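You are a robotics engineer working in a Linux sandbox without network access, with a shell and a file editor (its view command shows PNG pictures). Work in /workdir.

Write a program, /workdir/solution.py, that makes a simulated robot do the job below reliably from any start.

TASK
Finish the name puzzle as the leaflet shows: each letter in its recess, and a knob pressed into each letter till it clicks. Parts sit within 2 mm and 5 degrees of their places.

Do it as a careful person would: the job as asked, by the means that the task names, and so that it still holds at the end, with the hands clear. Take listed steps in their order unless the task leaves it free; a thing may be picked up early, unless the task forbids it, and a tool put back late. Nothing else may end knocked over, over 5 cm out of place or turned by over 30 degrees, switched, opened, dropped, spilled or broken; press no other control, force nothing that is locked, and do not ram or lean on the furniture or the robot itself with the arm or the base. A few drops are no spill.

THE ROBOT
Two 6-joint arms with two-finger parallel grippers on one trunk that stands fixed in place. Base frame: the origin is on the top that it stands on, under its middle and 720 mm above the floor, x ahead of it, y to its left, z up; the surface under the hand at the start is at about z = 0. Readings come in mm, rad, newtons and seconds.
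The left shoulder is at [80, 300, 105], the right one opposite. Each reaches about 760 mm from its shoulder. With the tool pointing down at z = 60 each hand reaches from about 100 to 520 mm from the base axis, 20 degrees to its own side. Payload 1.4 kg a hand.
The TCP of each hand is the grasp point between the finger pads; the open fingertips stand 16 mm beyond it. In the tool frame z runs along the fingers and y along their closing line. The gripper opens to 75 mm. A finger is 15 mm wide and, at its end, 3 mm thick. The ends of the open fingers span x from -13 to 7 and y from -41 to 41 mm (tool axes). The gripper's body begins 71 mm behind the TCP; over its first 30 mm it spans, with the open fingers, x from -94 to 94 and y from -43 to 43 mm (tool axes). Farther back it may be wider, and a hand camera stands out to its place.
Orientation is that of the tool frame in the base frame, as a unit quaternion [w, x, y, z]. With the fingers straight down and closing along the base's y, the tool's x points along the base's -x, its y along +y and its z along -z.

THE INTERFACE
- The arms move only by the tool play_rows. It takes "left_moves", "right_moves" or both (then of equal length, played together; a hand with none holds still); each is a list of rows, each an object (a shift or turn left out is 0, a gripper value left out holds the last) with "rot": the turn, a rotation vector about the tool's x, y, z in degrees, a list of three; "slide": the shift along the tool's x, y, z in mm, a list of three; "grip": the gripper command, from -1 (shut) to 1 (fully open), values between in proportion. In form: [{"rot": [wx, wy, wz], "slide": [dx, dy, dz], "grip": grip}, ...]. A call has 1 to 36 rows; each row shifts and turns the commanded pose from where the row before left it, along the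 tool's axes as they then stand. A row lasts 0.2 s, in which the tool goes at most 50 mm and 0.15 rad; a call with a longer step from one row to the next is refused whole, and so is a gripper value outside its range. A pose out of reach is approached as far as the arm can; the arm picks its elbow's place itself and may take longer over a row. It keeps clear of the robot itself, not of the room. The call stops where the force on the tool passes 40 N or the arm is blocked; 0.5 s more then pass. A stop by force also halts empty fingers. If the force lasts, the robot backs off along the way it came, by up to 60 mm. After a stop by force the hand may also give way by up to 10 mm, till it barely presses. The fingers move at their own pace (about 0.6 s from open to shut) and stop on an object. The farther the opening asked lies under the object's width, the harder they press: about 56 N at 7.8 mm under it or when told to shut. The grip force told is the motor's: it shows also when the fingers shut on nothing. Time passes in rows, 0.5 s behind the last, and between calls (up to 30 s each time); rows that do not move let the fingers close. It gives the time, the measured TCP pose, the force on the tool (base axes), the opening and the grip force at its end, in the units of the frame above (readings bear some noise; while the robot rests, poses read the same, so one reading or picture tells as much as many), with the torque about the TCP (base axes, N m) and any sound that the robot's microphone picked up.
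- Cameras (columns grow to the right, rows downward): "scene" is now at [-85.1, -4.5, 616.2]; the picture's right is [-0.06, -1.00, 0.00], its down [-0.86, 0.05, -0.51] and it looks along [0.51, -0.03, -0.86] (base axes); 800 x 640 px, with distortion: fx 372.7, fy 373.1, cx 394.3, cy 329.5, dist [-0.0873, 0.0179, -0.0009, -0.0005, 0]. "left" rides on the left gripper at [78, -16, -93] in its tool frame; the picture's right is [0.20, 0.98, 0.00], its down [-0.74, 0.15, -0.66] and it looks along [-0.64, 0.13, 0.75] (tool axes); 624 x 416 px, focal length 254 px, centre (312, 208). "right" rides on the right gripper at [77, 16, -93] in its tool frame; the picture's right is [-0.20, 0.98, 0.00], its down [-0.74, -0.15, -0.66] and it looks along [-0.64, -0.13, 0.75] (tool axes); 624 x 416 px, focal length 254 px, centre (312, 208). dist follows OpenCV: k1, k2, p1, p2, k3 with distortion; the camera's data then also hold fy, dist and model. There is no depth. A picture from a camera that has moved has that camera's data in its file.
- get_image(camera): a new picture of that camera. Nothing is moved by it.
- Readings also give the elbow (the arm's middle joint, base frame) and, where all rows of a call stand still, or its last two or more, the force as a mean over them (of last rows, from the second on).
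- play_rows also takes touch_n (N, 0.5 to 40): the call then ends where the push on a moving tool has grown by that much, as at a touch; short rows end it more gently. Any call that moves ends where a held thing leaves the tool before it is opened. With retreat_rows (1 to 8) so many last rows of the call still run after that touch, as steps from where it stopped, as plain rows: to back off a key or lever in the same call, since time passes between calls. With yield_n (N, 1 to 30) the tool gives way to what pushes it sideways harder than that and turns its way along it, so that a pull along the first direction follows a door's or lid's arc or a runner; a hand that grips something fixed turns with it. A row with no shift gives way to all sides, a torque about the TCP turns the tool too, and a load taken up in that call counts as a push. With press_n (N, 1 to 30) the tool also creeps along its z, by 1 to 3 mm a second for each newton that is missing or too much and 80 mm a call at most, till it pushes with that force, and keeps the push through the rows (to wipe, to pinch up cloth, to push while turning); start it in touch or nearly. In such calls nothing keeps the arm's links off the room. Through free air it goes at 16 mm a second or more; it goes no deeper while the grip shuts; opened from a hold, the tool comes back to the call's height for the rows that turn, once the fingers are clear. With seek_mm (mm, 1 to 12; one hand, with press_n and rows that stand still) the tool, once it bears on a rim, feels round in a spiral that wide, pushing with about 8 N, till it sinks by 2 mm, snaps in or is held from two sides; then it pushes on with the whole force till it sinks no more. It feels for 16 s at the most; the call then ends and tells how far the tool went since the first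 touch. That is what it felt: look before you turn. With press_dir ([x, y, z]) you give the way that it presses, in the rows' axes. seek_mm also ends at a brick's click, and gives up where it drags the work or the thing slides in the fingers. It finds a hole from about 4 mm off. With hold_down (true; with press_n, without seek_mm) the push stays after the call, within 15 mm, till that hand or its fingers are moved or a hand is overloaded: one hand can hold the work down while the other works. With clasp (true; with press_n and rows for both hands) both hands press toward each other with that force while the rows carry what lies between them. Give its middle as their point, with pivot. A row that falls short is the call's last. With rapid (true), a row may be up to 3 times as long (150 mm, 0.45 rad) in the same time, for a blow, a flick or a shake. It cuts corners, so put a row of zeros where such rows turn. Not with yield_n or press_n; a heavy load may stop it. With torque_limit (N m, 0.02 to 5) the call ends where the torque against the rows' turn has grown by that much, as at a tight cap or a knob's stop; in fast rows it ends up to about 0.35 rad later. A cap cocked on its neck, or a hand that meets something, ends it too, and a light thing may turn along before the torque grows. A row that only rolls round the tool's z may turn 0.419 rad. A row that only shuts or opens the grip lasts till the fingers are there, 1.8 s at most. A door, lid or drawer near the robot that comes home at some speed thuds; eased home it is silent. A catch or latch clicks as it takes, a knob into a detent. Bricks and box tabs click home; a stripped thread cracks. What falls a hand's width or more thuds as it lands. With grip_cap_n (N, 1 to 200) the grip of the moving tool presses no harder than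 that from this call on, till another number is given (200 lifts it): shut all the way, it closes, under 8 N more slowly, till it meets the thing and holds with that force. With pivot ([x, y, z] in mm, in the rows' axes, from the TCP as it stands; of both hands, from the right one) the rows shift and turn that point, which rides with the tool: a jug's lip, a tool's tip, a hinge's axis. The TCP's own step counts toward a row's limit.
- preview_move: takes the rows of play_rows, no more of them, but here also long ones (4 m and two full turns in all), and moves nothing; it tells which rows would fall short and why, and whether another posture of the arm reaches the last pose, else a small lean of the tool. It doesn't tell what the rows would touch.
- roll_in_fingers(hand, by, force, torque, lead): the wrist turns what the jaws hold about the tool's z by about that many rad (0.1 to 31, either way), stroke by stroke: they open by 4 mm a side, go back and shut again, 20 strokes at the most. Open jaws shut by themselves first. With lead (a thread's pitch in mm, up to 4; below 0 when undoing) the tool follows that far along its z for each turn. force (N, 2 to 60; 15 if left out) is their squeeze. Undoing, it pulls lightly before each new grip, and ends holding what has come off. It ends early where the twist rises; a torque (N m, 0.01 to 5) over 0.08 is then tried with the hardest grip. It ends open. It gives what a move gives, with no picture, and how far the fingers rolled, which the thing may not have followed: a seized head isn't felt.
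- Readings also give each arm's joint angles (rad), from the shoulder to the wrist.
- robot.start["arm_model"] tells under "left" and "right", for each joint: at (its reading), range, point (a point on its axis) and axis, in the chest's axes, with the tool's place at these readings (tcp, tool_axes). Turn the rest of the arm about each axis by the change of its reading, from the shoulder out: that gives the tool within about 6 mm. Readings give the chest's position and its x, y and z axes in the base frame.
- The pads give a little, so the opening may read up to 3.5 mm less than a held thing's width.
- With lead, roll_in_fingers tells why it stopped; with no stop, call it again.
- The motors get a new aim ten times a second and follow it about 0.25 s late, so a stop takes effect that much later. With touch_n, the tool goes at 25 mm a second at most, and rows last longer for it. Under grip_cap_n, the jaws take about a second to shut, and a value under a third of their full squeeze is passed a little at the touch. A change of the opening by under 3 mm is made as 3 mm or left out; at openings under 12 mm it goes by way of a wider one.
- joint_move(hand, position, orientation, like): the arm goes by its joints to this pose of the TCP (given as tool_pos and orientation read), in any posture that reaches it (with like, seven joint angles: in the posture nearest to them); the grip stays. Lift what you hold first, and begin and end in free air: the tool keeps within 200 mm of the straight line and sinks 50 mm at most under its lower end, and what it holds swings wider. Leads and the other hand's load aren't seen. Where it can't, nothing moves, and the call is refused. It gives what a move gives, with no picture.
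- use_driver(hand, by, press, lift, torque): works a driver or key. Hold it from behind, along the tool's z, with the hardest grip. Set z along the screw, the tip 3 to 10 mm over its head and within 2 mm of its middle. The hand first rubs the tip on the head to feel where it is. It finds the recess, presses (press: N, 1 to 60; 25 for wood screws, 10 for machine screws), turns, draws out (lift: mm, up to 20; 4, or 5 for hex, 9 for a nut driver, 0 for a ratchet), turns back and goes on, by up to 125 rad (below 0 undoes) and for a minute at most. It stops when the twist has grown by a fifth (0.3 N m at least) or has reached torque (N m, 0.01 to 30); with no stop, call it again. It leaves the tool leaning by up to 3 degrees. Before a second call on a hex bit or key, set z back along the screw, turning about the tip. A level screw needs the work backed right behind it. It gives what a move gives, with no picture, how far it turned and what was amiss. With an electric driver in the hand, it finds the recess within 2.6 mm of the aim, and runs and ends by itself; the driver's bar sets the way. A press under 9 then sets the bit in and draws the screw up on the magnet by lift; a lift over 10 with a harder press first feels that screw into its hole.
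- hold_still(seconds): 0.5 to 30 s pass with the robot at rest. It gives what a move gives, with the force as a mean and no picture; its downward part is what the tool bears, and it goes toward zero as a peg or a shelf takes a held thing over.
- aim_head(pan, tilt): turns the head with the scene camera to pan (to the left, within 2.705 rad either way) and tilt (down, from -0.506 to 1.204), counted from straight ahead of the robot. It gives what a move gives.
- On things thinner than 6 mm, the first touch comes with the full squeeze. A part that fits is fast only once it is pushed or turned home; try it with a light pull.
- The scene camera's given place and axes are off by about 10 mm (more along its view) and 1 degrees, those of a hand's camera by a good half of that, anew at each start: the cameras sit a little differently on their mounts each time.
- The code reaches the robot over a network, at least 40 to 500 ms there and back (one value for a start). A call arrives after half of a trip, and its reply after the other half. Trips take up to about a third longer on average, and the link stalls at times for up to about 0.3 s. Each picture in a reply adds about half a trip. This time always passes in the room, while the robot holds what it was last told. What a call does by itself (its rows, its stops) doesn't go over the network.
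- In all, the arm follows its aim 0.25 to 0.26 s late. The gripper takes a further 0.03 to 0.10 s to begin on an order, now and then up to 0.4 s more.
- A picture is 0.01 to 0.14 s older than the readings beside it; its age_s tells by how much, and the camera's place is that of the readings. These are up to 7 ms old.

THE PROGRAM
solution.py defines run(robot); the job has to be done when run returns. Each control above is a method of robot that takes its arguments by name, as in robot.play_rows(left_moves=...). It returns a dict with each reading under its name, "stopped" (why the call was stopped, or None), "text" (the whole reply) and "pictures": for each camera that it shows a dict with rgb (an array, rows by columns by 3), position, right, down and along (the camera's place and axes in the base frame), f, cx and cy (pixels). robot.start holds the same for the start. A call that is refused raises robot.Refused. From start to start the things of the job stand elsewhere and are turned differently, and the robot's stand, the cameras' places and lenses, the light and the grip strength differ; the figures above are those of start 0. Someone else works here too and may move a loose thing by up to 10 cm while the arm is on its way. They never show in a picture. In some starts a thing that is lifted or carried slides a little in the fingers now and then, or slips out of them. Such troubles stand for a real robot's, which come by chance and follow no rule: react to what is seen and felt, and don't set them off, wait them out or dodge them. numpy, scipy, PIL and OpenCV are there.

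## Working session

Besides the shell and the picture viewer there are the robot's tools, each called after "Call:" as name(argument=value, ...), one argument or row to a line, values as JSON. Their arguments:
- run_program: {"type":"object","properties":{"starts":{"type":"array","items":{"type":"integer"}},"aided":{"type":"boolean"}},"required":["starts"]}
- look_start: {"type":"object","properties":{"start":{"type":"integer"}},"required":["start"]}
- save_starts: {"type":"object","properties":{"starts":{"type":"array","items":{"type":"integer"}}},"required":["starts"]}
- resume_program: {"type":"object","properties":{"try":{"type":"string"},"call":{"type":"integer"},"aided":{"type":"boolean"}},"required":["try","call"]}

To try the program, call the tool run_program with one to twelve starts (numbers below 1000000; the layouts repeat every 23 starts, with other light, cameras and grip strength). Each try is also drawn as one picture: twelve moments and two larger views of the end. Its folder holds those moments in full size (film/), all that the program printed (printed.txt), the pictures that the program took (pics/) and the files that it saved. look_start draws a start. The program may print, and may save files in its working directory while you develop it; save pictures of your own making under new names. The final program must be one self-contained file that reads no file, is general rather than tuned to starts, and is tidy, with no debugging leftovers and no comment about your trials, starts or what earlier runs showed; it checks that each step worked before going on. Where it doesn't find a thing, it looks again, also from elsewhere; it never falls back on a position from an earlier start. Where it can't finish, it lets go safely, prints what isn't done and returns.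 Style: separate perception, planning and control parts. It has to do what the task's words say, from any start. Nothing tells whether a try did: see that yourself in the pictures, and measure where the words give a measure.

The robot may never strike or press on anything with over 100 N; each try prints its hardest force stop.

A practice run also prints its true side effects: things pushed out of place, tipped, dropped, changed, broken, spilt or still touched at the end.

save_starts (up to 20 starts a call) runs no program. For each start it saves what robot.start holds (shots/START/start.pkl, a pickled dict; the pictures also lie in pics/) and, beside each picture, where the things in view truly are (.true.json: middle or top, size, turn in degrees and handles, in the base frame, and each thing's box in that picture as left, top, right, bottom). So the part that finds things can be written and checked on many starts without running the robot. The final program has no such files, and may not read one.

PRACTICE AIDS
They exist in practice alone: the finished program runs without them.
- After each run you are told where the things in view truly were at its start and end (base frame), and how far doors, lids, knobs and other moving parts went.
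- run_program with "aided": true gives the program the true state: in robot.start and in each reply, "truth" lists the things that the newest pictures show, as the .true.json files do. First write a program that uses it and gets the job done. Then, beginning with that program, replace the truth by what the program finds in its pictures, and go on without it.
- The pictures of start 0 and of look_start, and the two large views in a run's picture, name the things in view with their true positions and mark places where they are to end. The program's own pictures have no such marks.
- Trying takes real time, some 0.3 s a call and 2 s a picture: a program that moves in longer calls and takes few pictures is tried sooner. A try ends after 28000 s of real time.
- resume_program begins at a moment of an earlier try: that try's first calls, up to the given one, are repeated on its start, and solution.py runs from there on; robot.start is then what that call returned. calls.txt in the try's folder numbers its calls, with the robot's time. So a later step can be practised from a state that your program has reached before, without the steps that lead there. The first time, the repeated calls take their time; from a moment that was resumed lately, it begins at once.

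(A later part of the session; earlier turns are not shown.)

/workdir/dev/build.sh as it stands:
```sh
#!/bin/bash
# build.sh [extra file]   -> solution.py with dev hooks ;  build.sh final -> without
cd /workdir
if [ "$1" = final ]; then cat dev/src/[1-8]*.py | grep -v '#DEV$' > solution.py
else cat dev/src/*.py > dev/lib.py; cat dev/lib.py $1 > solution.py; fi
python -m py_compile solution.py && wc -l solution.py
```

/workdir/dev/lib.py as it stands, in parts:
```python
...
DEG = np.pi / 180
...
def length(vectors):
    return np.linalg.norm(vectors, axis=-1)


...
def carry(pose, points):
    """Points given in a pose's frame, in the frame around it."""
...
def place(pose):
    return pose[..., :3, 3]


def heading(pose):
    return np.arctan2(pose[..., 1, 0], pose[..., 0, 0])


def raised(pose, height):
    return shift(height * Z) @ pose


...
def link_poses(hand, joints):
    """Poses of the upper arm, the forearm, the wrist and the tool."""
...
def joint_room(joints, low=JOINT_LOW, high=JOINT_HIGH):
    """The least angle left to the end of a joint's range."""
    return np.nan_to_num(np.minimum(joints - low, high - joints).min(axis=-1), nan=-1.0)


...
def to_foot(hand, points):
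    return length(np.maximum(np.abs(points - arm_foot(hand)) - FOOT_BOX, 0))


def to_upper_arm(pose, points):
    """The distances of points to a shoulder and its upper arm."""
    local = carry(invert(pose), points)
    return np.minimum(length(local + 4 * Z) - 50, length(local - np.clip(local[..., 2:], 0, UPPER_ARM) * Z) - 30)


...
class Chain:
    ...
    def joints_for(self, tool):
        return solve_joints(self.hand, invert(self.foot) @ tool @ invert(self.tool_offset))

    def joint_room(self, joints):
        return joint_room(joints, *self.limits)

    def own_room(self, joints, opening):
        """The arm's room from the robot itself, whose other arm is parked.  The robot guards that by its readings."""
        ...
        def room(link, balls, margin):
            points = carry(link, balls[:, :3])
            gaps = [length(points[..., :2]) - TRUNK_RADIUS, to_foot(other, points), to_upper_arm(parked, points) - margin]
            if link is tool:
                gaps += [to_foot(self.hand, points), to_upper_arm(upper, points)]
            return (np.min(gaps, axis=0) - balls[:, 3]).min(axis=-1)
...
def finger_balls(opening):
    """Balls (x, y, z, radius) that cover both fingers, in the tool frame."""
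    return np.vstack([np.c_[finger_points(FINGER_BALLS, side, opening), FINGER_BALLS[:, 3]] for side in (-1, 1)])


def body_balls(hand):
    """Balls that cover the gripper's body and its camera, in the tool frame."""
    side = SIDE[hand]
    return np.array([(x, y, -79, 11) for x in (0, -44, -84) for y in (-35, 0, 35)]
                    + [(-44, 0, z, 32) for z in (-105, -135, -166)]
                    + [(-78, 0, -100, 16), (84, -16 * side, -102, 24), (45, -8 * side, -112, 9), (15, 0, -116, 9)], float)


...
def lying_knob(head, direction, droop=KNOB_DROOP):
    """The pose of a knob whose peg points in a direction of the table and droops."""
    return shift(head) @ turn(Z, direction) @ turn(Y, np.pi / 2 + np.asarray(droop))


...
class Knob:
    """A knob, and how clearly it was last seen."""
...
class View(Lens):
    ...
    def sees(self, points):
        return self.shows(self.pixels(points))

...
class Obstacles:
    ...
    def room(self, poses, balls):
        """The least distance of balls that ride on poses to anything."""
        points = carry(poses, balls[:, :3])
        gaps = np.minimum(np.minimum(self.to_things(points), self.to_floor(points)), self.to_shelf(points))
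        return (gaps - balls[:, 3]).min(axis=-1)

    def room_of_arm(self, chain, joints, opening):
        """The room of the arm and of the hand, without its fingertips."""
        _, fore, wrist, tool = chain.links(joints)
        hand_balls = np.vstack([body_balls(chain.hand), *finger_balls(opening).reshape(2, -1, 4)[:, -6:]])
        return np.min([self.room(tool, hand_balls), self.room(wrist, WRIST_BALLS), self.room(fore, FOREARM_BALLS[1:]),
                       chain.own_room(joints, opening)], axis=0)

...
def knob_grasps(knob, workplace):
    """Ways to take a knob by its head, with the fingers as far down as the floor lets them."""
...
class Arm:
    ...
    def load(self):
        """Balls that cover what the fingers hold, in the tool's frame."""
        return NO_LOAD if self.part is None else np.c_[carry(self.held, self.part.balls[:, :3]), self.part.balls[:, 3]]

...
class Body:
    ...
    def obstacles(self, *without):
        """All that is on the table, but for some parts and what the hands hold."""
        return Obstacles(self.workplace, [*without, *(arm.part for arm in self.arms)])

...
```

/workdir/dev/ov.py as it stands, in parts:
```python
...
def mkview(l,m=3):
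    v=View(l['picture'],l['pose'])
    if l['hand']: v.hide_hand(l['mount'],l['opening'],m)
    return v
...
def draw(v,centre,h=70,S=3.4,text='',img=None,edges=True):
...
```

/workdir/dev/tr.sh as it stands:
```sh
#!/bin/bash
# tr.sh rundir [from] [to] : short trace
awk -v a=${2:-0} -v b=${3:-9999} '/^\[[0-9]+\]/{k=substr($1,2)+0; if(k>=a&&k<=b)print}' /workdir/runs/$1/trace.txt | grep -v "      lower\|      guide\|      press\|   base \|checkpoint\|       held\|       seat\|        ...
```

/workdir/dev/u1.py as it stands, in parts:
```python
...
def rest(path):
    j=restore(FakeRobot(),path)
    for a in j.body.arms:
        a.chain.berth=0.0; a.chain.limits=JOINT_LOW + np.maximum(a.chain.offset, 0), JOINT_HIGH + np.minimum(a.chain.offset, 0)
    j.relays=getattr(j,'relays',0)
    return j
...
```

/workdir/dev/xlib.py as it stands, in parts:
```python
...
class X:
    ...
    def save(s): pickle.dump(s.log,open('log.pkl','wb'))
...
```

```bash
cd /workdir; for r in 023_start6 024_start29 026_start52 028_start75; do echo "== $r"; tail -3 runs/$r/printed.txt | cut -c1-200; grep -a "searched" runs/$r/trace.txt | head -2 | cut -c1-400; grep -a -E "knob .*\[ ?1[0-3][0-9]\.[0-9]* +3[0-9][0-9]" runs/$r/trace.txt | head -3|cut -c1-200; done; ls shots | tr '\n' ' '; python - <<'E'
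import json,glob
for s in (6,29,52,75):
    for f in glob.glob(f'/workdir/shots/{s}/pics/*scene*.true.json'):
        d=json.load(open(f)); 
        d=d if isinstance(d,list) else d.get('things',d)
        print(s,[ (t.get('name'),t.get('middle') or t.get('top')) for t in d if 'knob' in str(t.get('name'))])
E
```

```text
== 023_start6
Setback at the E: the left arm was stopped: stopped in row 1 (left hand): the held thing left the tool; the commanded pose is now the measured one.
Setback at the L: the knob has swung in the fingers.
Not done: the Z is not in its recess; no knob has clicked into the Z.
[9] searched 3 ['H', 'A', 'Z', 'E', 'L'] [(0.89, array([ 233., -103.,   12.])), (0.78, array([ 290., -170.,   12.])), (0.77, array([329., 528.,  23.])), (0.68, array([249., 620.,   6.])), (0.55, array([111., 354.,   6.]))]
[9]    knob 0.55 [110.84 353.53   5.65] [-0.23  0.97 -0.12] 0
== 024_start29
Setback at the L: the left arm was stopped: out of reach.
Setback at the L: the left arm was stopped: out of reach.
Not done: no knob has clicked into the L.
[12] searched 3 ['H', 'A', 'Z', 'E', 'L'] [(0.66, array([253., 613.,   6.])), (0.72, array([332., 524.,  23.])), (0.52, array([113., 351.,   6.])), (0.82, array([ 234., -102.,   12.])), (0.83, array([ 289., -167.,   12.]))]
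[8]    knob 0.51 [112.72 350.75   5.65] [-0.22  0.97 -0.12] 0
[10]    knob 0.52 [113.14 351.12   5.65] [-0.14  0.98 -0.12] 1
[11]    knob 0.49 [112.84 352.08   5.65] [-0.22  0.97 -0.12] 1
== 026_start52
Setback at the E: something lies in the way of the E.
Setback at the E: the knob does not swing into line.
Not done: no knob has clicked into the Z.
[14] searched 0 ['H', 'A', 'Z', 'E', 'L'] [(0.88, array([ 291., -165.,   12.])), (0.85, array([ 236., -101.,   12.])), (0.79, array([332., 527.,  23.])), (0.75, array([252., 619.,   6.])), (0.44, array([114., 352.,   6.]))]
[13]    knob 0.44 [114.32 352.02   5.65] [-0.21  0.97 -0.12] 0
== 028_start75
Setback at the L: the knob can neither be taken nor pushed.
Setback at the L: the knob can neither be taken nor pushed.
Not done: no knob has clicked into the L.
[13] searched 1 ['H', 'A', 'Z', 'E', 'L'] [(0.84, array([ 240., -102.,   12.])), (0.86, array([ 295., -167.,   12.])), (0.56, array([117., 352.,   6.])), (0.73, array([336., 525.,  23.])), (0.65, array([256., 615.,   6.])), (0.56, array([240., 529.,  23.]))]
[9]    knob 0.56 [117.14 351.71   5.65] [-0.17  0.98 -0.12] 0
[13]    knob 0.42 [118.06 351.81   5.65] [-0.19  0.97 -0.12] 1
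[90]    knob 0.61 [117.64 350.51   5.65] [-0.19  0.97 -0.12] 0
0 1 10 11 12 13 14 15 16 17 18 19 2 20 21 22 23 24 3 4 5 6 7 8 9 6 [('puzzle knob', None), ('puzzle knob', None), ('puzzle knob', None), ('puzzle knob', None)]
```

```bash
cd /workdir; for r in 023_start6 024_start29 026_start52; do echo "== $r"; grep -a -n -E "=====|SETBACK|STOPPED| move |push|knob .*\[ ?1[0-3][0-9]\.[0-9]* +3[0-9][0-9]|grip|touch" runs/$r/trace.txt | grep -a -A9 -E "knob .*\[ ?1[0-3][0-9]\.[0-9]* +3[0-9][0-9]" | cut -c1-260 | head -70; done
```

```text
== 023_start6
34:[9]    knob 0.55 [110.84 353.53   5.65] [-0.23  0.97 -0.12] 0
37:[9] ===== do_letter H 176.50
40:[10]    move left True 2.04 46 7.50 -6.00
49:[11]    grip 44.90 46
98:[15] ===== do_letter A 270.10
101:[16]    move right False 5.15 49.80 7.50 12.00
111:[17]    grip 48.40 49.80
129:[18] ===== do_letter A 331.70
132:[19]    move left True 1.84 56 7.50 12.00
141:[20]    grip 55.00 56
== 024_start29
30:[8]    knob 0.51 [112.72 350.75   5.65] [-0.22  0.97 -0.12] 0
33:[10]    knob 0.52 [113.14 351.12   5.65] [-0.14  0.98 -0.12] 1
35:[11]    knob 0.49 [112.84 352.08   5.65] [-0.22  0.97 -0.12] 1
39:[12] ===== do_letter H 234.10
42:[13]    move left True 2.56 46 7.50 -6.00
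49:[14]    grip 45.00 46
101:[18] ===== do_letter A 324.60
103:[19]    move right False 5.24 49.80 7.50 12.00
112:[20]    grip 48.90 49.80
131:[21] ===== do_letter A 380.10
133:[22]    move left True 1.82 56 7.50 12.00
142:[23]    grip 54.90 56
== 026_start52
35:[13]    knob 0.44 [114.32 352.02   5.65] [-0.21  0.97 -0.12] 0
40:[14] ===== do_letter H 256.50
42:[15]    move left True 2.52 46 7.50 -6.00
52:[16]    grip 45.30 46
356:[26] SETBACK the H does not go in
372:[26] ===== do_letter H 666.70
375:[27]    move left True 2.04 56 7.50 6.00
384:[28]    grip 55.00 56
442:[32] SETBACK the H is not seen lying in its recess
444:[32] ===== do_letter H 791.00
```

```bash
cd /workdir; for r in 023_start6 024_start29 026_start52; do echo "== $r"; dev/tr.sh $r | grep -a -E "=====|SETBACK|STOPPED| move |push| knob [0-9]|grip" | grep -a -A200 "do_knob" | cut -c1-200 | tail -42; done
```

```text
== 023_start6
[59] ===== do_knob H 951.70
[60] knob 0.62 [328.61 526.17 22.67] [-0. -0. -1.] 0
[60] move left True 0.56 7.00 12.00 [-11.91 0. ] [2.86 0. 9.5 ]
[61] grip 11.30 13.00
[64] ===== do_knob A 1050.00
[65] knob 0.92 [ 233.27 -106.32 11.65] [ 0.99 -0.01 -0.12] 0
[65] knob 0.91 [ 291.84 -166.68 11.65] [ 0.15 -0.98 -0.12] 1
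[65] move left True 2.10 7.00 67.00 [15.79 0. ] [-1.01 -0. 10.33]
[66] grip 11.70 13.00
[71] ===== do_knob E 1194.20
[72] knob 0.90 [ 290.59 -167.18 11.65] [ 0.15 -0.98 -0.12] 0
[72] move left True 3.65 7.00 -59.00 [-23.3 -0. ] [ 4.45 0. 10.11]
[73] grip 11.30 13.00
[75] STOPPED time_s: 1285.1
[75] SETBACK the left arm was stopped: stopped in row 1 (left hand): the held thing left the tool; the commanded pose is now the measured one
[75] ===== do_knob E 1290.30
[76] knob 0.86 [227.84 69.37 11.65] [ 0.99 -0.08 -0.12] 0
[76] move left True 2.27 7.00 59.00 [23.3 -0. ] [-2.05 -0. 10.11]
[77] grip 12.10 13.00
[86] ===== do_knob L 1468.60
[87] knob 0.66 [249.46 617.71 5.65] [ 0.87 0.48 -0.12] 0
[87] move left True 3.86 7.00 -59.00 [-23.3 0. ] [ 4.45 0. 10.11]
[88] grip 11.70 13.00
[92] SETBACK the knob has swung in the fingers
[92] ===== do_knob L 1575.20
[93] knob 0.87 [188.66 29.63 11.65] [ 0.47 -0.87 -0.12] 0
[93] move right True 2.91 7.00 67.00 [15.79 0. ] [-1.01 -0. 10.33]
[94] grip 11.30 13.00
== 024_start29
[89] knob 0.88 [ 291.86 -166.36 11.65] [ 0.15 -0.98 -0.12] 1
[89] move left True 2.81 7.00 67.00 [15.79 -0. ] [-1.01 0. 10.33]
[90] grip 11.70 13.00
[95] ===== do_knob E 1966.50
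[96] knob 0.84 [ 291.51 -165.69 11.65] [ 0.15 -0.98 -0.12] 0
[96] move right True 4.84 7.00 67.00 [15.79 0. ] [-1.01 -0. 10.33]
[97] grip 11.70 13.00
[108] SETBACK the knob does not swing into line
[108] ===== do_knob E 2184.40
[109] knob 0.91 [184.84 -33.13 11.65] [-0.84 0.53 -0.12] 0
[109] move left True 2.08 7.00 75.00 [ 7.97 -0. ] [ 0.09 -0. 10.12]
[110] grip 11.70 13.00
[121] ===== do_knob L 2412.60
[121] STOPPED time_s: 2425.5
[121] SETBACK the left arm was stopped: out of reach
[121] ===== do_knob L 2428.00
[121] STOPPED time_s: 2429.6
[121] SETBACK the left arm was stopped: out of reach
[121] ===== do_knob L 2429.60
[121] STOPPED time_s: 2432.4
[121] SETBACK the left arm was stopped: out of reach
[121] ===== do_knob L 2432.40
[121] STOPPED time_s: 2434.7
[121] SETBACK the left arm was stopped: out of reach
[121] ===== do_knob L 2434.70
[121] STOPPED time_s: 2437.8
[121] SETBACK the left arm was stopped: out of reach
[121] ===== do_knob L 2437.80
[121] STOPPED time_s: 2439.3
[121] SETBACK the left arm was stopped: out of reach
[121] ===== do_knob L 2439.30
[121] STOPPED time_s: 2440.9
[121] SETBACK the left arm was stopped: out of reach
[121] ===== do_knob L 2440.90
[121] STOPPED time_s: 2442.5
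[121] SETBACK the left arm was stopped: out of reach
[121] ===== do_knob L 2442.50
[121] STOPPED time_s: 2444.1
[121] SETBACK the left arm was stopped: out of reach
[121] ===== do_knob L 2444.10
[121] STOPPED time_s: 2445.7
[121] SETBACK the left arm was stopped: out of reach
== 026_start52
[98] grip 11.80 13.00
[99] ===== do_knob Z 2297.40
[100] knob 0.92 [192.41 -10.7 11.65] [ 0.46 -0.88 -0.12] 0
[100] move right False 7.89 7.00 75.00 [ 7.97 -0. ] [ 0.09 -0. 10.12]
[101] grip 11.70 13.00
[102] ===== do_knob Z 2366.40
[103] knob 0.84 [190.08 -10.69 11.65] [ 0.49 -0.86 -0.12] 0
[103] move right False 7.88 7.00 75.00 [7.97 0. ] [ 0.09 0. 10.12]
[104] grip 11.80 13.00
[105] ===== do_knob Z 2432.20
[106] knob 0.90 [189.47 -10.38 11.65] [ 0.5 -0.86 -0.12] 0
[106] move right False 7.88 7.00 75.00 [ 7.97 -0. ] [ 0.09 -0. 10.12]
[107] grip 11.80 13.00
[108] ===== do_knob Z 2497.00
[109] knob 0.93 [189.49 -10.7 11.65] [ 0.5 -0.86 -0.12] 0
[109] move right False 7.88 7.00 75.00 [ 7.97 -0. ] [ 0.09 -0. 10.12]
[110] grip 11.80 13.00
[111] ===== do_knob Z 2572.00
[112] knob 0.87 [189.21 -11.71 11.65] [ 0.51 -0.85 -0.12] 0
[112] move right False 7.88 7.00 75.00 [7.97 0. ] [ 0.09 -0. 10.12]
[113] grip 11.70 13.00
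[114] ===== do_knob Z 2641.40
[115] knob 0.91 [190.36 -10.28 11.65] [ 0.51 -0.85 -0.12] 0
[115] move right False 7.88 7.00 75.00 [ 7.97 -0. ] [ 0.09 0. 10.12]
[116] grip 11.80 13.00
[117] ===== do_knob E 2708.60
[118] knob 0.91 [189.25 -11.41 11.65] [ 0.5 -0.86 -0.12] 0
[118] move right True 4.86 7.00 67.00 [15.79 0. ] [-1.01 -0. 10.33]
[119] grip 11.70 13.00
[130] SETBACK the knob does not swing into line
[130] ===== do_knob E 2944.70
[131] knob 0.91 [192.01 -10.09 11.65] [-0.86 0.5 -0.12] 0
[131] move left True 2.64 7.00 67.00 [15.79 0. ] [-1.01 -0. 10.33]
[132] grip 11.70 13.00
[137] ===== do_knob L 3107.90
[138] knob 0.62 [251.15 618.08 5.65] [ 0.86 0.5 -0.12] 0
[138] move left False 7.96 7.00 -59.00 [-23.3 -0. ] [ 4.45 0. 10.11]
[139] grip 11.50 13.00
[140] ===== do_knob L 3224.90
[141] knob 0.90 [189.26 -16.77 11.65] [ 0.53 -0.84 -0.12] 0
[141] move right True 3.51 7.00 67.00 [15.79 -0. ] [-1.01 0. 10.33]
[142] grip 11.80 13.00
```

```bash
cd /workdir/dev; ./build.sh; cat v9.py | head -30; cat > y1.py <<'E'
from u1 import *
j=rest('/workdir/runs/028_start75/ck1111.pkl'); W=j.workplace
print([(k.pose[:3,3].round(1),k.pose[:3,2].round(2),k.clarity) for k in W.knobs])
print('base',place(W.base),heading(W.base)/DEG)
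arm=j.body.arms[0]
print('offset',arm.chain.offset/DEG)
for x in (109,112,115,119):
  k=Knob(lying_knob(np.array([x,344,6.5]),100*DEG)); W.knobs=[k]
  ob=j.body.obstacles(k)
  gs=knob_grasps(k,W)
  arm.chain.berth=0
  rows=[]
  for g in gs:
    tool=raised(k.pose,2.5)@g.tool
    q=arm.chain.joints_for(np.array([tool,raised(tool,10),raised(tool,20)]))
    jr=arm.chain.joint_room(q).min()
    if jr<0: continue
    op=g.width+2*g.gap
    own=arm.chain.own_room(q,op)
    r=ob.room_of_arm(arm.chain,q,op).min()
    fr=ob.room(tool,finger_balls(op))
    rows.append((r,own.min(),own.argmin(),fr,jr,g.gap,g.exact,g.cost,tool[:3,2].round(2),(q[0]/DEG).round()))
  rows.sort(key=lambda r:-r[0])
  print(x,len(gs),len(rows))
  for r in rows[:6]: print('  ',[np.round(v,2) if not isinstance(v,np.ndarray) else v for v in r])
E
python y1.py
```

```text
2664 solution.py
from u1 import *
import sys
def sim(j,knob,letter,verbose=False):
    W=j.workplace; arms=j.body.arms; relays=0; log=[]
    for step in range(6):
        endings=insertion_costs(letter.mouth,arms,j.body.obstacles())
        moves=plan_knob(knob,endings,j.body.obstacles(knob),8,6+3*relays)
        if not moves:
            plan=plan_push(knob,arms,j.body.obstacles(knob),knob_pick_cost)
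            if not plan: return log+['STUCK']
            a,s,e=plan; way=place(e)-place(s); knob.pose=shift(way-7*unit(way))@knob.pose
            knob.pose=raised(knob.pose,W.floor(place(knob.pose))+6.5-knob.pose[2,3]); log.append(f'push {a.hand[0]} {way[:2].round()}'); continue
        m=min(moves,key=lambda m:m.cost); a=m.arm; held=invert(m.grasp.tool)
        log.append(f"{a.hand[0]} {'final' if m.final else 'relay'} {m.cost:.1f} sw {swing_of(held)/DEG:.0f}")
        if m.final: return log
        a.part,a.held,a.opening=knob,shift(place(held)*[1,0,1])@turn(Y,swing_of(held)),11.0
        t=plan_laying(a,j.body.obstacles(),endings); p=t@a.held; a.part=None
        knob.pose=lying_knob(at_height(place(p),12.5),np.arctan2(p[1,2],p[0,2])); relays+=1
        log.append(f"-> {place(knob.pose)[:2].round()} {np.arctan2(p[1,2],p[0,2])/DEG:.0f}")
    return log+['LOOP']
if __name__=='__main__':
  for s,ck,n in ((50,1772,'L'),(52,1248,'Z'),(54,827,'A'),(56,1190,'H'),(56,1622,'A')):
    j=rest(f'/workdir/runs/026_start{s}/ck{ck}.pkl')
    for k in list(j.workplace.knobs):
        t=time.time(); p=k.pose
        print(s,n,place(k.pose).round(),sim(j,k,j.workplace.letters[n]),round(time.time()-t,1)); k.pose=p
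[(array([118.3, 344.9,   6.5]), array([-0.17,  0.98, -0.12]), np.float64(0.562018580958914))]
base [294.89 150.1   18.  ] -90.04221687332436
offset [ 0.24 -0.09  0.61  0.7  -0.79  2.13]
109 612 397Traceback (most recent call last):
    return bound(*args, **kwds)
numpy._core._exceptions._UFuncOutputCastingError: Cannot cast ufunc 'multiply' output from dtype('float64') to dtype('bool') with casting rule 'same_kind'

During handling of the above exception, another exception occurred:

Traceback (most recent call last):
  File "/workdir/dev/y1.py", line 25, in <module>
    for r in rows[:6]: print('  ',[np.round(v,2) if not isinstance(v,np.ndarray) else v for v in r])
                                   ~~~~~~~~^^^^^
numpy._core._exceptions._UFuncOutputCastingError: Cannot cast ufunc 'multiply' output from dtype('float64') to dtype('bool') with casting rule 'same_kind'
```

```bash
cd /workdir; grep -a -A25 "STOPPED" runs/024_start29/trace.txt | head -60 | cut -c1-700
```

```text
[121] STOPPED time_s: 2425.5
left_tool_pos: [131.3, 406.3, 57.7]
left_orientation: [-0.116, -0.623, 0.772, -0.05]
left_contact_force: [2.4, 1.4, 0.5]
left_wrist_torque: [-0.01, -0.02, -0.07]
left_gripper_width: 74.9
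left_grasp_force: 0.1
left_joint angles: [-1.077, -0.105, 0.0, 2.272, 1.229, 1.569, 0.281]
left_elbow: [56.1, 292.9, 368.0]
left hand out of reach, approached as far as the arm can: row 5 (row 5: the arm would meet the robot's body; short by 6.0 mm and 0.052 rad)
right_tool_pos: [87.7, -584.0, 275.2]
right_orientation: [0.248, 0.633, 0.694, -0.236]
right_contact_force: [0.7, 0.2, -0.1]
right_wrist_torque: [0.03, 0.04, -0.02]
right_gripper_width: 74.9
right_grasp_force: 0.0
right_joint angles: [-1.459, -0.278, 0.0, 1.553, 1.168, 1.599, 0.01]
right_elbow: [54.2, -248.0, 359.0]
left joints allow a turn about the tool's z of: [1.745, 0.0]
chest position: [0.2, 0.0, 105.0]
chest axes: [[1.0, 0.
[121] SETBACK the left arm was stopped: out of reach
[121] checkpoint 1861
[121] ===== do_knob L 2428.00
[121] STOPPED time_s: 2429.6
left_tool_pos: [128.4, 405.1, 71.1]
left_orientation: [-0.127, -0.634, 0.761, -0.049]
left_contact_force: [0.7, -0.3, 1.7]
left_wrist_torque: [-0.04, -0.02, 0.01]
left_gripper_width: 74.9
left_grasp_force: 0.1
left_joint angles: [-1.089, -0.117, 0.0, 2.234, 1.297, 1.576, 0.302]
left_elbow: [55.1, 291.0, 367.0]
left hand out of reach, approached as far as the arm can: row 2 (row 2: the arm would meet the robot's body; short by 9.0 mm and 0.052 rad)
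right_tool_pos: [87.7, -584.0, 275.2]
right_orientation: [0.248, 0.633, 0.694, -0.236]
right_contact_force: [-0.2, 0.0, -0.4]
right_wrist_torque: [0.02, 0.0, -0.07]
right_gripper_width: 74.9
right_grasp_force: 0.1
right_joint angles: [-1.459, -0.278, 0.0, 1.553, 1.168, 1.599, 0.01]
right_elbow: [54.2, -248.0, 359.0]
left joints allow a turn about the tool's z of: [2.443, -1.745]
chest position: [0.2, 0.0, 105.0]
chest axes: [[1.0
[121] SETBACK the left arm was stopped: out of reach
[121] checkpoint 1862
[121] ===== do_knob L 2429.60
[121] STOPPED time_s: 2432.4
left_tool_pos: [127.9, 405.3, 71.1]
left_orientation: [-0.127, -0.637, 0.759, -0.051]
left_contact_force: [0.8, -0.2, 0.6]
left_wrist_torque: [0.0, 0.04, 0.0]
left_gripper_width: 74.9
left_grasp_force: 0.0
left_joint angles: [-1.096, -0.117, 0.0, 2.234, 1.297, 1.574, 0.3]
left_elbow: [55.0, 291.1, 367.1]
left hand out of reach, approached as far as the arm can: row 1 (row 1: the arm would meet the robot's body; short by 6.0 mm and 0.035 rad)
right_tool_pos: [87.7, -584.0, 275.2]
right_orientation: [0.248, 0.633, 0.694, -0.236]
```

```bash
cd /workdir/dev; sed -i 's/g.gap,g.exact,g.cost/g.gap,float(g.exact),g.cost/; s/\[np.round(v,2) if not isinstance(v,np.ndarray) else v for v in r\]/*[np.round(v,2) for v in r]/' y1.py; python y1.py
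```

```text
[(array([118.3, 344.9,   6.5]), array([-0.17,  0.98, -0.12]), np.float64(0.562018580958914))]
base [294.89 150.1   18.  ] -90.04221687332436
offset [ 0.24 -0.09  0.61  0.7  -0.79  2.13]
109 612 397
   -7.04 -7.04 2 2.98 0.18 3.5 0.0 6.64 [-0.51 -0.09 -0.86] [ 39.  -7. 144.  72.  15.  65.]
   -7.11 -7.11 2 3.04 0.23 3.5 0.0 6.7 [-0.43 -0.11 -0.9 ] [ 41. -10. 145.  69.  12.  49.]
   -7.28 -7.28 2 2.98 0.2 3.5 0.0 6.92 [-0.51  0.04 -0.86] [ 30.  -8. 144.  71.  17.  60.]
   -8.97 -8.97 0 3.05 0.26 3.5 0.0 5.83 [-0.32 -0.25 -0.91] [ 52.  -9. 145.  68.   6.  37.]
   -9.39 -9.39 2 2.98 0.13 3.5 0.0 7.52 [-0.47 -0.21 -0.86] [ 15.  -9. 146.  74.  -5. -82.]
   -10.5 -10.5 0 3.05 0.25 7.0 0.0 5.39 [-0.32 -0.25 -0.91] [ 52.  -9. 145.  68.   6.  38.]
112 612 404
   -4.83 -4.83 2 2.98 0.18 3.5 0.0 6.64 [-0.51 -0.09 -0.86] [ 38.  -7. 143.  72.  14.  66.]
   -5.04 -5.04 2 2.98 0.2 3.5 0.0 6.92 [-0.51  0.04 -0.86] [ 29.  -8. 144.  71.  17.  61.]
   -5.15 -5.15 2 3.04 0.23 3.5 0.0 6.7 [-0.43 -0.11 -0.9 ] [ 40.  -9. 144.  69.  11.  50.]
   -6.14 -6.14 0 3.05 0.26 3.5 0.0 5.83 [-0.32 -0.25 -0.91] [ 52.  -8. 145.  68.   5.  38.]
   -6.51 -6.51 2 2.98 0.14 3.5 0.0 7.52 [-0.47 -0.21 -0.86] [ 14.  -8. 145.  74.  -5. -82.]
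   -8.14 -8.14 0 3.04 0.22 3.5 0.0 6.23 [-0.39 -0.21 -0.9 ] [ 49.  -9. 144.  70.   9.  55.]
115 612 413
   -2.57 -2.57 2 2.98 0.18 3.5 0.0 6.64 [-0.51 -0.09 -0.86] [ 37.  -6. 143.  72.  14.  66.]
   -2.73 -2.73 2 2.98 0.2 3.5 0.0 6.92 [-0.51  0.04 -0.86] [ 29.  -7. 143.  71.  16.  61.]
   -3.11 -3.11 2 3.04 0.23 3.5 0.0 6.7 [-0.43 -0.11 -0.9 ] [ 40.  -9. 144.  69.  11.  51.]
   -3.61 -3.61 2 2.98 0.14 3.5 0.0 7.52 [-0.47 -0.21 -0.86] [ 14.  -8. 145.  74.  -5. -81.]
   -4.3 -4.3 0 3.05 0.26 3.5 0.0 5.83 [-0.32 -0.25 -0.91] [ 51.  -8. 144.  67.   5.  39.]
   -5.08 -5.08 0 3.04 0.22 3.5 0.0 6.23 [-0.39 -0.21 -0.9 ] [ 48.  -9. 144.  70.   9.  56.]
119 612 426
   0.54 0.54 2 2.98 0.18 3.5 0.0 6.64 [-0.51 -0.09 -0.86] [ 37.  -5. 142.  72.  14.  67.]
   0.42 0.42 2 2.98 0.2 3.5 0.0 6.92 [-0.51  0.04 -0.86] [ 28.  -6. 143.  71.  16.  62.]
   0.27 0.27 2 2.98 0.14 3.5 0.0 7.52 [-0.47 -0.21 -0.86] [ 14.  -7. 144.  74.  -5. -81.]
   -0.28 -0.28 2 3.04 0.23 3.5 0.0 6.7 [-0.43 -0.11 -0.9 ] [ 39.  -8. 143.  69.  11.  51.]
   -0.54 -0.54 0 3.05 0.26 3.5 0.0 5.83 [-0.32 -0.25 -0.91] [ 50.  -7. 144.  67.   5.  40.]
   -1.71 -1.71 0 3.12 0.25 3.5 0.0 6.08 [-0.31 -0.39 -0.87] [ 55.   0. 141.  68.   2.  36.]
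```

```bash
cd /workdir/dev; cat > y2.py <<'E'
from u1 import *
j=rest('/workdir/runs/028_start75/ck1111.pkl'); W=j.workplace
arm=j.body.arms[0]; ch=arm.chain
def detail(q,op):
    upper, fore, wrist, tool = link_poses('left', q - ch.offset)
    balls=np.vstack([body_balls('left'), finger_balls(op)])
    p=carry(tool,balls[:,:3])
    a=to_foot('left',p)-balls[:,3]; b=to_upper_arm(upper,p)-balls[:,3]
    return f"foot {a.min():.1f} {balls[a.argmin()].round()} upper {b.min():.1f} {balls[b.argmin()].round()}"
for x in (112,):
  k=Knob(lying_knob(np.array([x,344,6.5]),100*DEG)); W.knobs=[k]
  ob=j.body.obstacles(k)
  gs=knob_grasps(k,W)
  rows=[]
  for g in gs:
    tool=k.pose@g.tool
    q=ch.joints_for(np.array([tool,raised(tool,12),raised(tool,22.5)]))
    jr=ch.joint_room(q).min()
    if jr<0: continue
    op=g.width+2*g.gap
    own=ch.own_room(q,op)
    rows.append((own[0],own.round(1),g.gap,round(g.cost,1),tool[:3,2].round(2),tool[:3,0].round(2),detail(q[0],op),detail(q[2],op)))
  rows.sort(key=lambda r:-r[0])
  for r in rows[:10]: print('  ',*r[1:])
E
python y2.py; grep -l preview *.py; sed -n 1,60p e13.py | head -80
```

```text
   [-0.8 -3.7 -6.5] 3.5 7.5 [-0.47 -0.21 -0.86] [-0.41  0.91 -0.  ] foot 2.2 [  6. -11.  15.   1.] upper 4.0 [-44. -35. -79.  11.] foot 2.2 [  6. -11.  15.   1.] upper -3.5 [-30. -21. -44.  11.]
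   [-4. -4. -5.] 3.5 6.9 [-0.51  0.04 -0.86] [-0.07 -1.   -0.  ] foot -1.0 [ 6. 11. 15.  1.] upper -0.2 [  0.  35. -79.  11.] foot -1.0 [ 6. 11. 15.  1.] upper -2.0 [ -3.  21. -44.  11.]
   [-4.3 -4.3 -4.8] 3.5 6.6 [-0.51 -0.09 -0.86] [ 0.17 -0.98 -0.  ] foot -1.3 [ 1. 11. 15.  1.] upper 1.3 [  0.  35. -79.  11.] foot -1.3 [ 1. 11. 15.  1.] upper -1.8 [ -3.  21. -44.  11.]
   [-4.9 -4.8 -5.1] 3.5 6.7 [-0.43 -0.11 -0.9 ] [-0.01 -0.99  0.13] foot -1.9 [ 5. 12. 10.  2.] upper 0.2 [  0.  35. -79.  11.] foot -1.8 [ 5. 12. 10.  2.] upper -2.1 [ -3.  21. -44.  11.]
   [-6.8 -5.5 -5.5] 3.5 5.8 [-0.32 -0.25 -0.91] [ 0.02 -0.96  0.26] foot -3.8 [-30.  21. -44.  11.] upper 2.4 [  0.  35. -79.  11.] foot -2.5 [ 4. 12.  4.  2.] upper -1.4 [ -3.  21. -44.  11.]
   [-8.2 -7.1 -6.9] 3.5 6.2 [-0.39 -0.21 -0.9 ] [ 0.23 -0.97  0.13] foot -5.2 [-36.  18. -28.   8.] upper -1.6 [  0.  35. -79.  11.] foot -3.2 [-18.  13.  -4.   3.] upper -3.9 [ -3.  21. -44.  11.]
   [ -8.5 -10.2 -13.3] 3.5 6.4 [-0.51 -0.09 -0.86] [-0.17  0.98  0.  ] foot 3.5 [  6. -11.  15.   1.] upper -5.5 [-44. -35. -79.  11.] foot 3.4 [  6. -11.  15.   1.] upper -10.3 [-30. -21. -44.  11.]
   [ -8.7  -9.  -12.7] 3.5 6.9 [-0.44 -0.04 -0.9 ] [-0.35  0.93  0.13] foot 2.2 [  6. -11.  15.   1.] upper -5.7 [  0. -35. -79.  11.] foot 2.2 [  6. -11.  15.   1.] upper -9.7 [-30. -21. -44.  11.]
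   [-8.9 -7.2 -7.2] 3.5 6.1 [-0.31 -0.39 -0.87] [ 0.06 -0.92  0.39] foot -5.9 [-30.  21. -44.  11.] upper 12.4 [  0.  35. -79.  11.] foot -4.2 [-36.  18. -28.   8.] upper 4.6 [ -3.  21. -44.  11.]
   [-8.9 -7.9 -6.8] 7.0 5.4 [-0.32 -0.25 -0.91] [ 0.02 -0.96  0.26] foot -5.9 [-30.  24. -44.  11.] upper 2.9 [  0.  35. -79.  11.] foot -3.8 [-26.  18. -14.   4.] upper -2.7 [ -3.  24. -44.  11.]
e12.py
e13.py

def run(robot):
    body=Body(robot); out=[]; rng=np.random.default_rng(1)
    for arm in body.arms:
        arm.travel([arm.joints, parking_joints(arm.hand)])
    for arm,op,n in ((body.arms[0],26,220),(body.arms[1],26,220),(body.arms[1],70,100)):
        arm.grip(op); h=arm.hand; k=0; s=SIDE[h]
        mid=np.array([-s*0.9,0.1,1.7,1.0,0,0]); arm.travel([arm.joints,mid])
        while k<n:
            y=-s*rng.uniform(-180,330); z=rng.uniform(12,130)
            att=turn(Z,rng.uniform(-np.pi,np.pi))@FINGERS_DOWN@turn(Y,rng.uniform(-45,35)*DEG)@turn(X,rng.uniform(-30,30)*DEG)
            xs=np.arange(220,70,-5.0)
            tools=shift(np.c_[xs,0*xs+y,0*xs+z])@att
            q=solve_joints(h,tools); ok=joint_room(q)>0.03; m=ok.argmin() if not ok.all() else len(ok)
            if m<20: continue
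            path=np.vstack([np.linspace(arm.command,q[0],7)[:-1],q[:m]])
            poses=tool_pose(h,path)
            rows=[{"slide": s_[:3].tolist(), "rot": (s_[3:]/DEG).tolist()} for s_ in untwist(invert(poses[:-1])@poses[1:])]
            try: r=robot.preview_move(**{h+'_moves':rows}); txt=r['text']
            except robot.Refused as e: txt='REFUSED '+str(e)
            out.append((h,op,path[1:],txt)); k+=1
        arm.travel([arm.joints, parking_joints(arm.hand)])
    pickle.dump(out,open('probe.pkl','wb'))
```

```bash
cd /workdir/dev; sed -n 1,150p src/30_perception.py; cat src/95_dev.py
```

```text
# ======================================================================================
# Perception: pictures, and fitting a model's edges to them
# ======================================================================================


def blurred(image, sigma):
    return cv2.GaussianBlur(image, (0, 0), sigma)


def fill(image, polygon, value=1):
    """Paint a polygon whose corners need not be whole pixels."""
    cv2.fillPoly(image, [np.round(np.clip(polygon, -9999, 9999) * 16).astype(np.int32)], value, shift=4)


def lookup(image, pixels):
    """The picture's values between its pixels."""
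    if image.ndim == 3:
        return np.stack([lookup(image[..., channel], pixels) for channel in range(image.shape[2])], axis=-1)
    return map_coordinates(image, [pixels[..., 1], pixels[..., 0]], order=1, mode="nearest")


def stated_pose(picture):
    """The camera's pose as its picture states it."""
    pose = shift(picture["position"])
    pose[:3, :3] = Rotation.from_matrix(np.c_[picture["right"], picture["down"], picture["along"]]).as_matrix()
    return pose


class Lens:
    """Turns points of a camera's frame into pixels, and knows which pixels are hidden."""

    def __init__(self, picture):
        self.focal = np.array([picture["f"], picture.get("fy", picture["f"])])
        self.centre = np.array([picture["cx"], picture["cy"]], float)
        self.distortion = np.array(picture.get("dist", np.zeros(5)), float)
        self.hidden = np.zeros(picture["rgb"].shape[:2], np.uint8)

    def project(self, points):
        x, y = np.moveaxis(points[..., :2] / np.maximum(points[..., 2:], 1.0), -1, 0)
        if self.distortion.any():
            k1, k2, p1, p2, k3 = self.distortion
            square = np.minimum(x * x + y * y, 2.5)
            gain = 1 + square * (k1 + square * (k2 + square * k3))
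            x, y = (x * gain + 2 * p1 * x * y + p2 * (square + 2 * x * x),
                    y * gain + 2 * p2 * x * y + p1 * (square + 2 * y * y))
        return np.stack([x, y], axis=-1) * self.focal + self.centre

    def shows(self, pixels, border=4):
        size = np.array(self.hidden.shape[::-1])
        whole = np.clip(np.round(pixels), 0, size - 1).astype(int)
        inside = np.all((pixels >= border) & (pixels < size - border), axis=-1)
        return inside & (self.hidden[whole[..., 1], whole[..., 0]] == 0)

    def hide(self, outlines, margin=3):
        """Mark what lies within some outlines in the picture, or near them."""
        covered = np.zeros_like(self.hidden)
        for outline in outlines:
            fill(covered, outline)
        self.hidden |= cv2.dilate(covered, cv2.getStructuringElement(cv2.MORPH_ELLIPSE, (2 * margin + 1,) * 2))

    def hide_hand(self, mount, opening, margin=3):
        """Mark what the fingers and the gripper's body cover."""
        outer, pad = FINGER_OUTER_EDGE, FINGER_PAD_EDGE
        root = np.array([(7.6, 28, -62), (7.6, 2, -62), (-80, 2, -62)])
        pieces = [finger_points(np.vstack(piece), side, opening) for side in (-1, 1)
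                  for piece in ((outer[:2], pad), (outer[1:], pad[2:], [(7, 0.8, -11)], root))]
        pieces.append(np.array([(x, y, z) for x in (7.6, -80) for y in (-60, 60) for z in (-61, -90)]))
        self.hidden[:] = 0
        self.hide([hull(self.project(carry(invert(mount), piece))) for piece in pieces], margin)


class View(Lens):
    """A picture with the pose of its camera."""

    def __init__(self, picture, pose):
        super().__init__(picture)
        self.rgb = picture["rgb"].astype(np.float32)
        self.smooth = blurred(self.rgb, 0.7)
        self.move_to(pose)

    def move_to(self, pose):
        self.pose, self.eye = pose, place(pose)

    def without(self, parts):
        """The same view with some parts marked as hidden."""
        view = copy.copy(self)
        view.hidden = self.hidden.copy()
        for part in parts:
            view.hide_part(part)
        return view

    def pixels(self, points):
        return self.project(carry(invert(self.pose), points))

    def sees(self, points):
        return self.shows(self.pixels(points))

    def hide_solid(self, points):
        """Mark what a convex thing covers."""
        local = carry(invert(self.pose), points)
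        if local[:, 2].min() > 10:
            self.hide([hull(self.project(local))])

    def hide_part(self, part):
        if isinstance(part, Knob):
            self.hide_solid(carry(part.pose, part.shell))
        elif carry(invert(self.pose) @ part.pose, part.shell)[:, 2].min() > 10:
            layers = [at_height(OUTLINES[part.name], z) for z in np.linspace(0, LETTER_THICKNESS, 8)]
            self.hide(self.pixels(carry(part.pose, layers)))

    def hide_knobs(self, workplace):
        """Mark the knobs that stand in letters."""
        for letter in workplace.letters.values():
            if letter.has_knob and letter.pose is not None:
                self.hide_part(Knob(standing_knob(letter.mouth)))

    def hide_things(self, workplace, base_too=True):
        """Mark what is no loose knob: letters, stands, the arms' feet, clutter and, unless told not to, the base."""
        self.hide_knobs(workplace)
        for letter in workplace.letters.values():
            if letter.pose is not None and not letter.seated:
                self.hide_solid(carry(letter.pose, letter.shell))
            elif letter.pose is not None and base_too:
                self.hide_part(letter)
        outlines = [workplace.on_table(stand + STAND_OUTLINE) for stand in STAND_PLACES]
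        outlines += [arm_foot(hand)[:2] + FOOT_PLATE for hand in HANDS] + workplace.clutter
        if base_too:
            outlines += [workplace.on_table(rectangle(u, u + 45, -48, 48)) for u in np.linspace(-177, 132, 8)]
        for outline in outlines:
            self.hide_solid(np.vstack([at_height(outline, BOARD_TOP), at_height(outline, STAND_TOP)]))

    def scale(self, point):
        """Pixels for each mm at a point."""
        return self.focal[0] / max(carry(invert(self.pose), point)[2], 1.0)

    def on_plane(self, pixels, z):
        """Where the rays of pixels meet a level plane; for a lens without distortion."""
        rays = at_height((pixels - self.centre) / self.focal, 1.0) @ self.pose[:3, :3].T
        return self.eye + rays * ((z - self.eye[2]) / np.minimum(rays[..., 2], -1e-6))[..., None]

    def flattened(self, image, frame, half_size, cell=1.0):
        """An image redrawn in the xy plane of a frame, and where it is to be seen."""
        xs, ys = (np.arange(-half, half + cell / 2, cell) for half in half_size)
        pixels = self.pixels(carry(frame, at_height(np.dstack(np.meshgrid(xs, ys)), 0))).astype(np.float32)
        return cv2.remap(image, pixels, None, cv2.INTER_LINEAR, borderMode=cv2.BORDER_REPLICATE), self.shows(pixels)

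    def colour(self, name, hue_slack=0.0):
        """How much richer in a letter's hue each pixel is than the background; glare and shade change that little."""
        low, high, least, most = COLOURS[name]
        hue, saturation, value = cv2.split(cv2.cvtColor(self.smooth / 255, cv2.COLOR_RGB2HSV))
import pickle, time, zlib, traceback  #DEV
np.set_printoptions(precision=2, suppress=True, linewidth=200)  #DEV
LOG = []  #DEV
PLAYS = []  #DEV
NOTES = []  #DEV
def trace(*a): NOTES.append(f"[{len(LOG)}] " + " ".join(f"{x:.2f}" if isinstance(x, float) else str(x) for x in a)); open("trace.txt", "a").write(NOTES[-1] + "\n")  #DEV
def trace_view(arm, picture, view): LOG.append(dict(hand=arm and arm.hand, picture=picture, pose=view.pose, opening=arm and arm.opening, mount=arm and arm.camera_on_tool, tool=arm and arm.tool, time=arm and arm.reply["time_s"]))  #DEV
def trace_save(**k): pickle.dump(dict(views=LOG, plays=PLAYS, **k), open("log.pkl", "wb"))  #DEV
def trace_play(a, n): PLAYS.append(dict(hand=a.hand, n=n, cmd=a.command, q=a.readings, tool=a.tool, f=a.reply[a.hand + "_contact_force"], t=a.reply[a.hand + "_wrist_torque"], time=a.reply["time_s"], note=len(NOTES)))  #DEV
def D(p): return untwist(p) * [1, 1, 1, 57.3, 57.3, 57.3]  #DEV
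class Counted:  #DEV
    def __init__(s, robot, n=0): s.r, s.n, s.start, s.Refused = robot, n, robot.start, robot.Refused  #DEV
    def __getattr__(s, k):  #DEV
        def call(**a):  #DEV
            s.n += 1  #DEV
            if s.n > 2400: raise RuntimeError("too many calls")  #DEV
            return getattr(s.r, k)(**a)  #DEV
        return call  #DEV
def _module():  #DEV
    import sys, types  #DEV
    for n in (__name__, "<run_path>"): m = sys.modules.setdefault(n, types.ModuleType(n)); m.__dict__.update(globals())  #DEV
def checkpoint(job):  #DEV
    _module(); r = job.body.robot; p = pickle.Pickler(open(f"ck{r.n}.pkl", "wb")); p.persistent_id = lambda o: "robot" if o is r else None; p.dump(job); trace("checkpoint", r.n)  #DEV
def restore(robot, path):  #DEV
    _module(); r = Counted(robot, int(path.split("ck")[-1][:-4])); u = pickle.Unpickler(open(path, "rb")); u.persistent_load = lambda _: r; return u.load()  #DEV
```

```bash
cd /workdir/dev; cat > y3.py <<'E'
from u1 import *
import sys
ims=[]
for r,ck,p,rng_ in (('030_start75','028_start75/ck1111',(118,350.5,5.6),range(0,23)),('028_start75','028_start75/ck1111',(118,350.5,5.6),range(0,92)),
                    ('026_start52','026_start52/ck1044',(114.3,352,5.6),range(0,150)),('024_start29','024_start29/ck1173',(113,351,5.6),range(0,120)),('023_start6','023_start6/ck1004',(110.8,353.5,5.6),range(0,95))):
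    L=load(r); p=np.array(p)
    for i in rng_:
        if i>=len(L): break
        l=L[i]
        if not l['hand']: continue
        v=mkview(l)
        if v.sees(p[None])[0] and length(v.eye-p)<330:
            ims.append(draw(v,p,h=50,S=2,text=f"{r[:3]} {i} {l['hand'][0]} d{length(v.eye-p):.0f} {v.eye.round()}",edges=False))
print(len(ims))
from PIL import Image
n=8; rows=(len(ims)+n-1)//n
S=Image.new('RGB',(200*n,200*rows))
for k,im in enumerate(ims): S.paste(im,(200*(k%n),200*(k//n)))
S.save('m1.png')
E
python y3.py
```

```text
Traceback (most recent call last):
  File "/workdir/dev/y3.py", line 9, in <module>
    l=L[i]
      ~^^^
KeyError: 0
```

```bash
cd /workdir/dev; sed -i "s/L=load(r);/L=load(r)['views'];/" y3.py; python y3.py
```

```text
41
```

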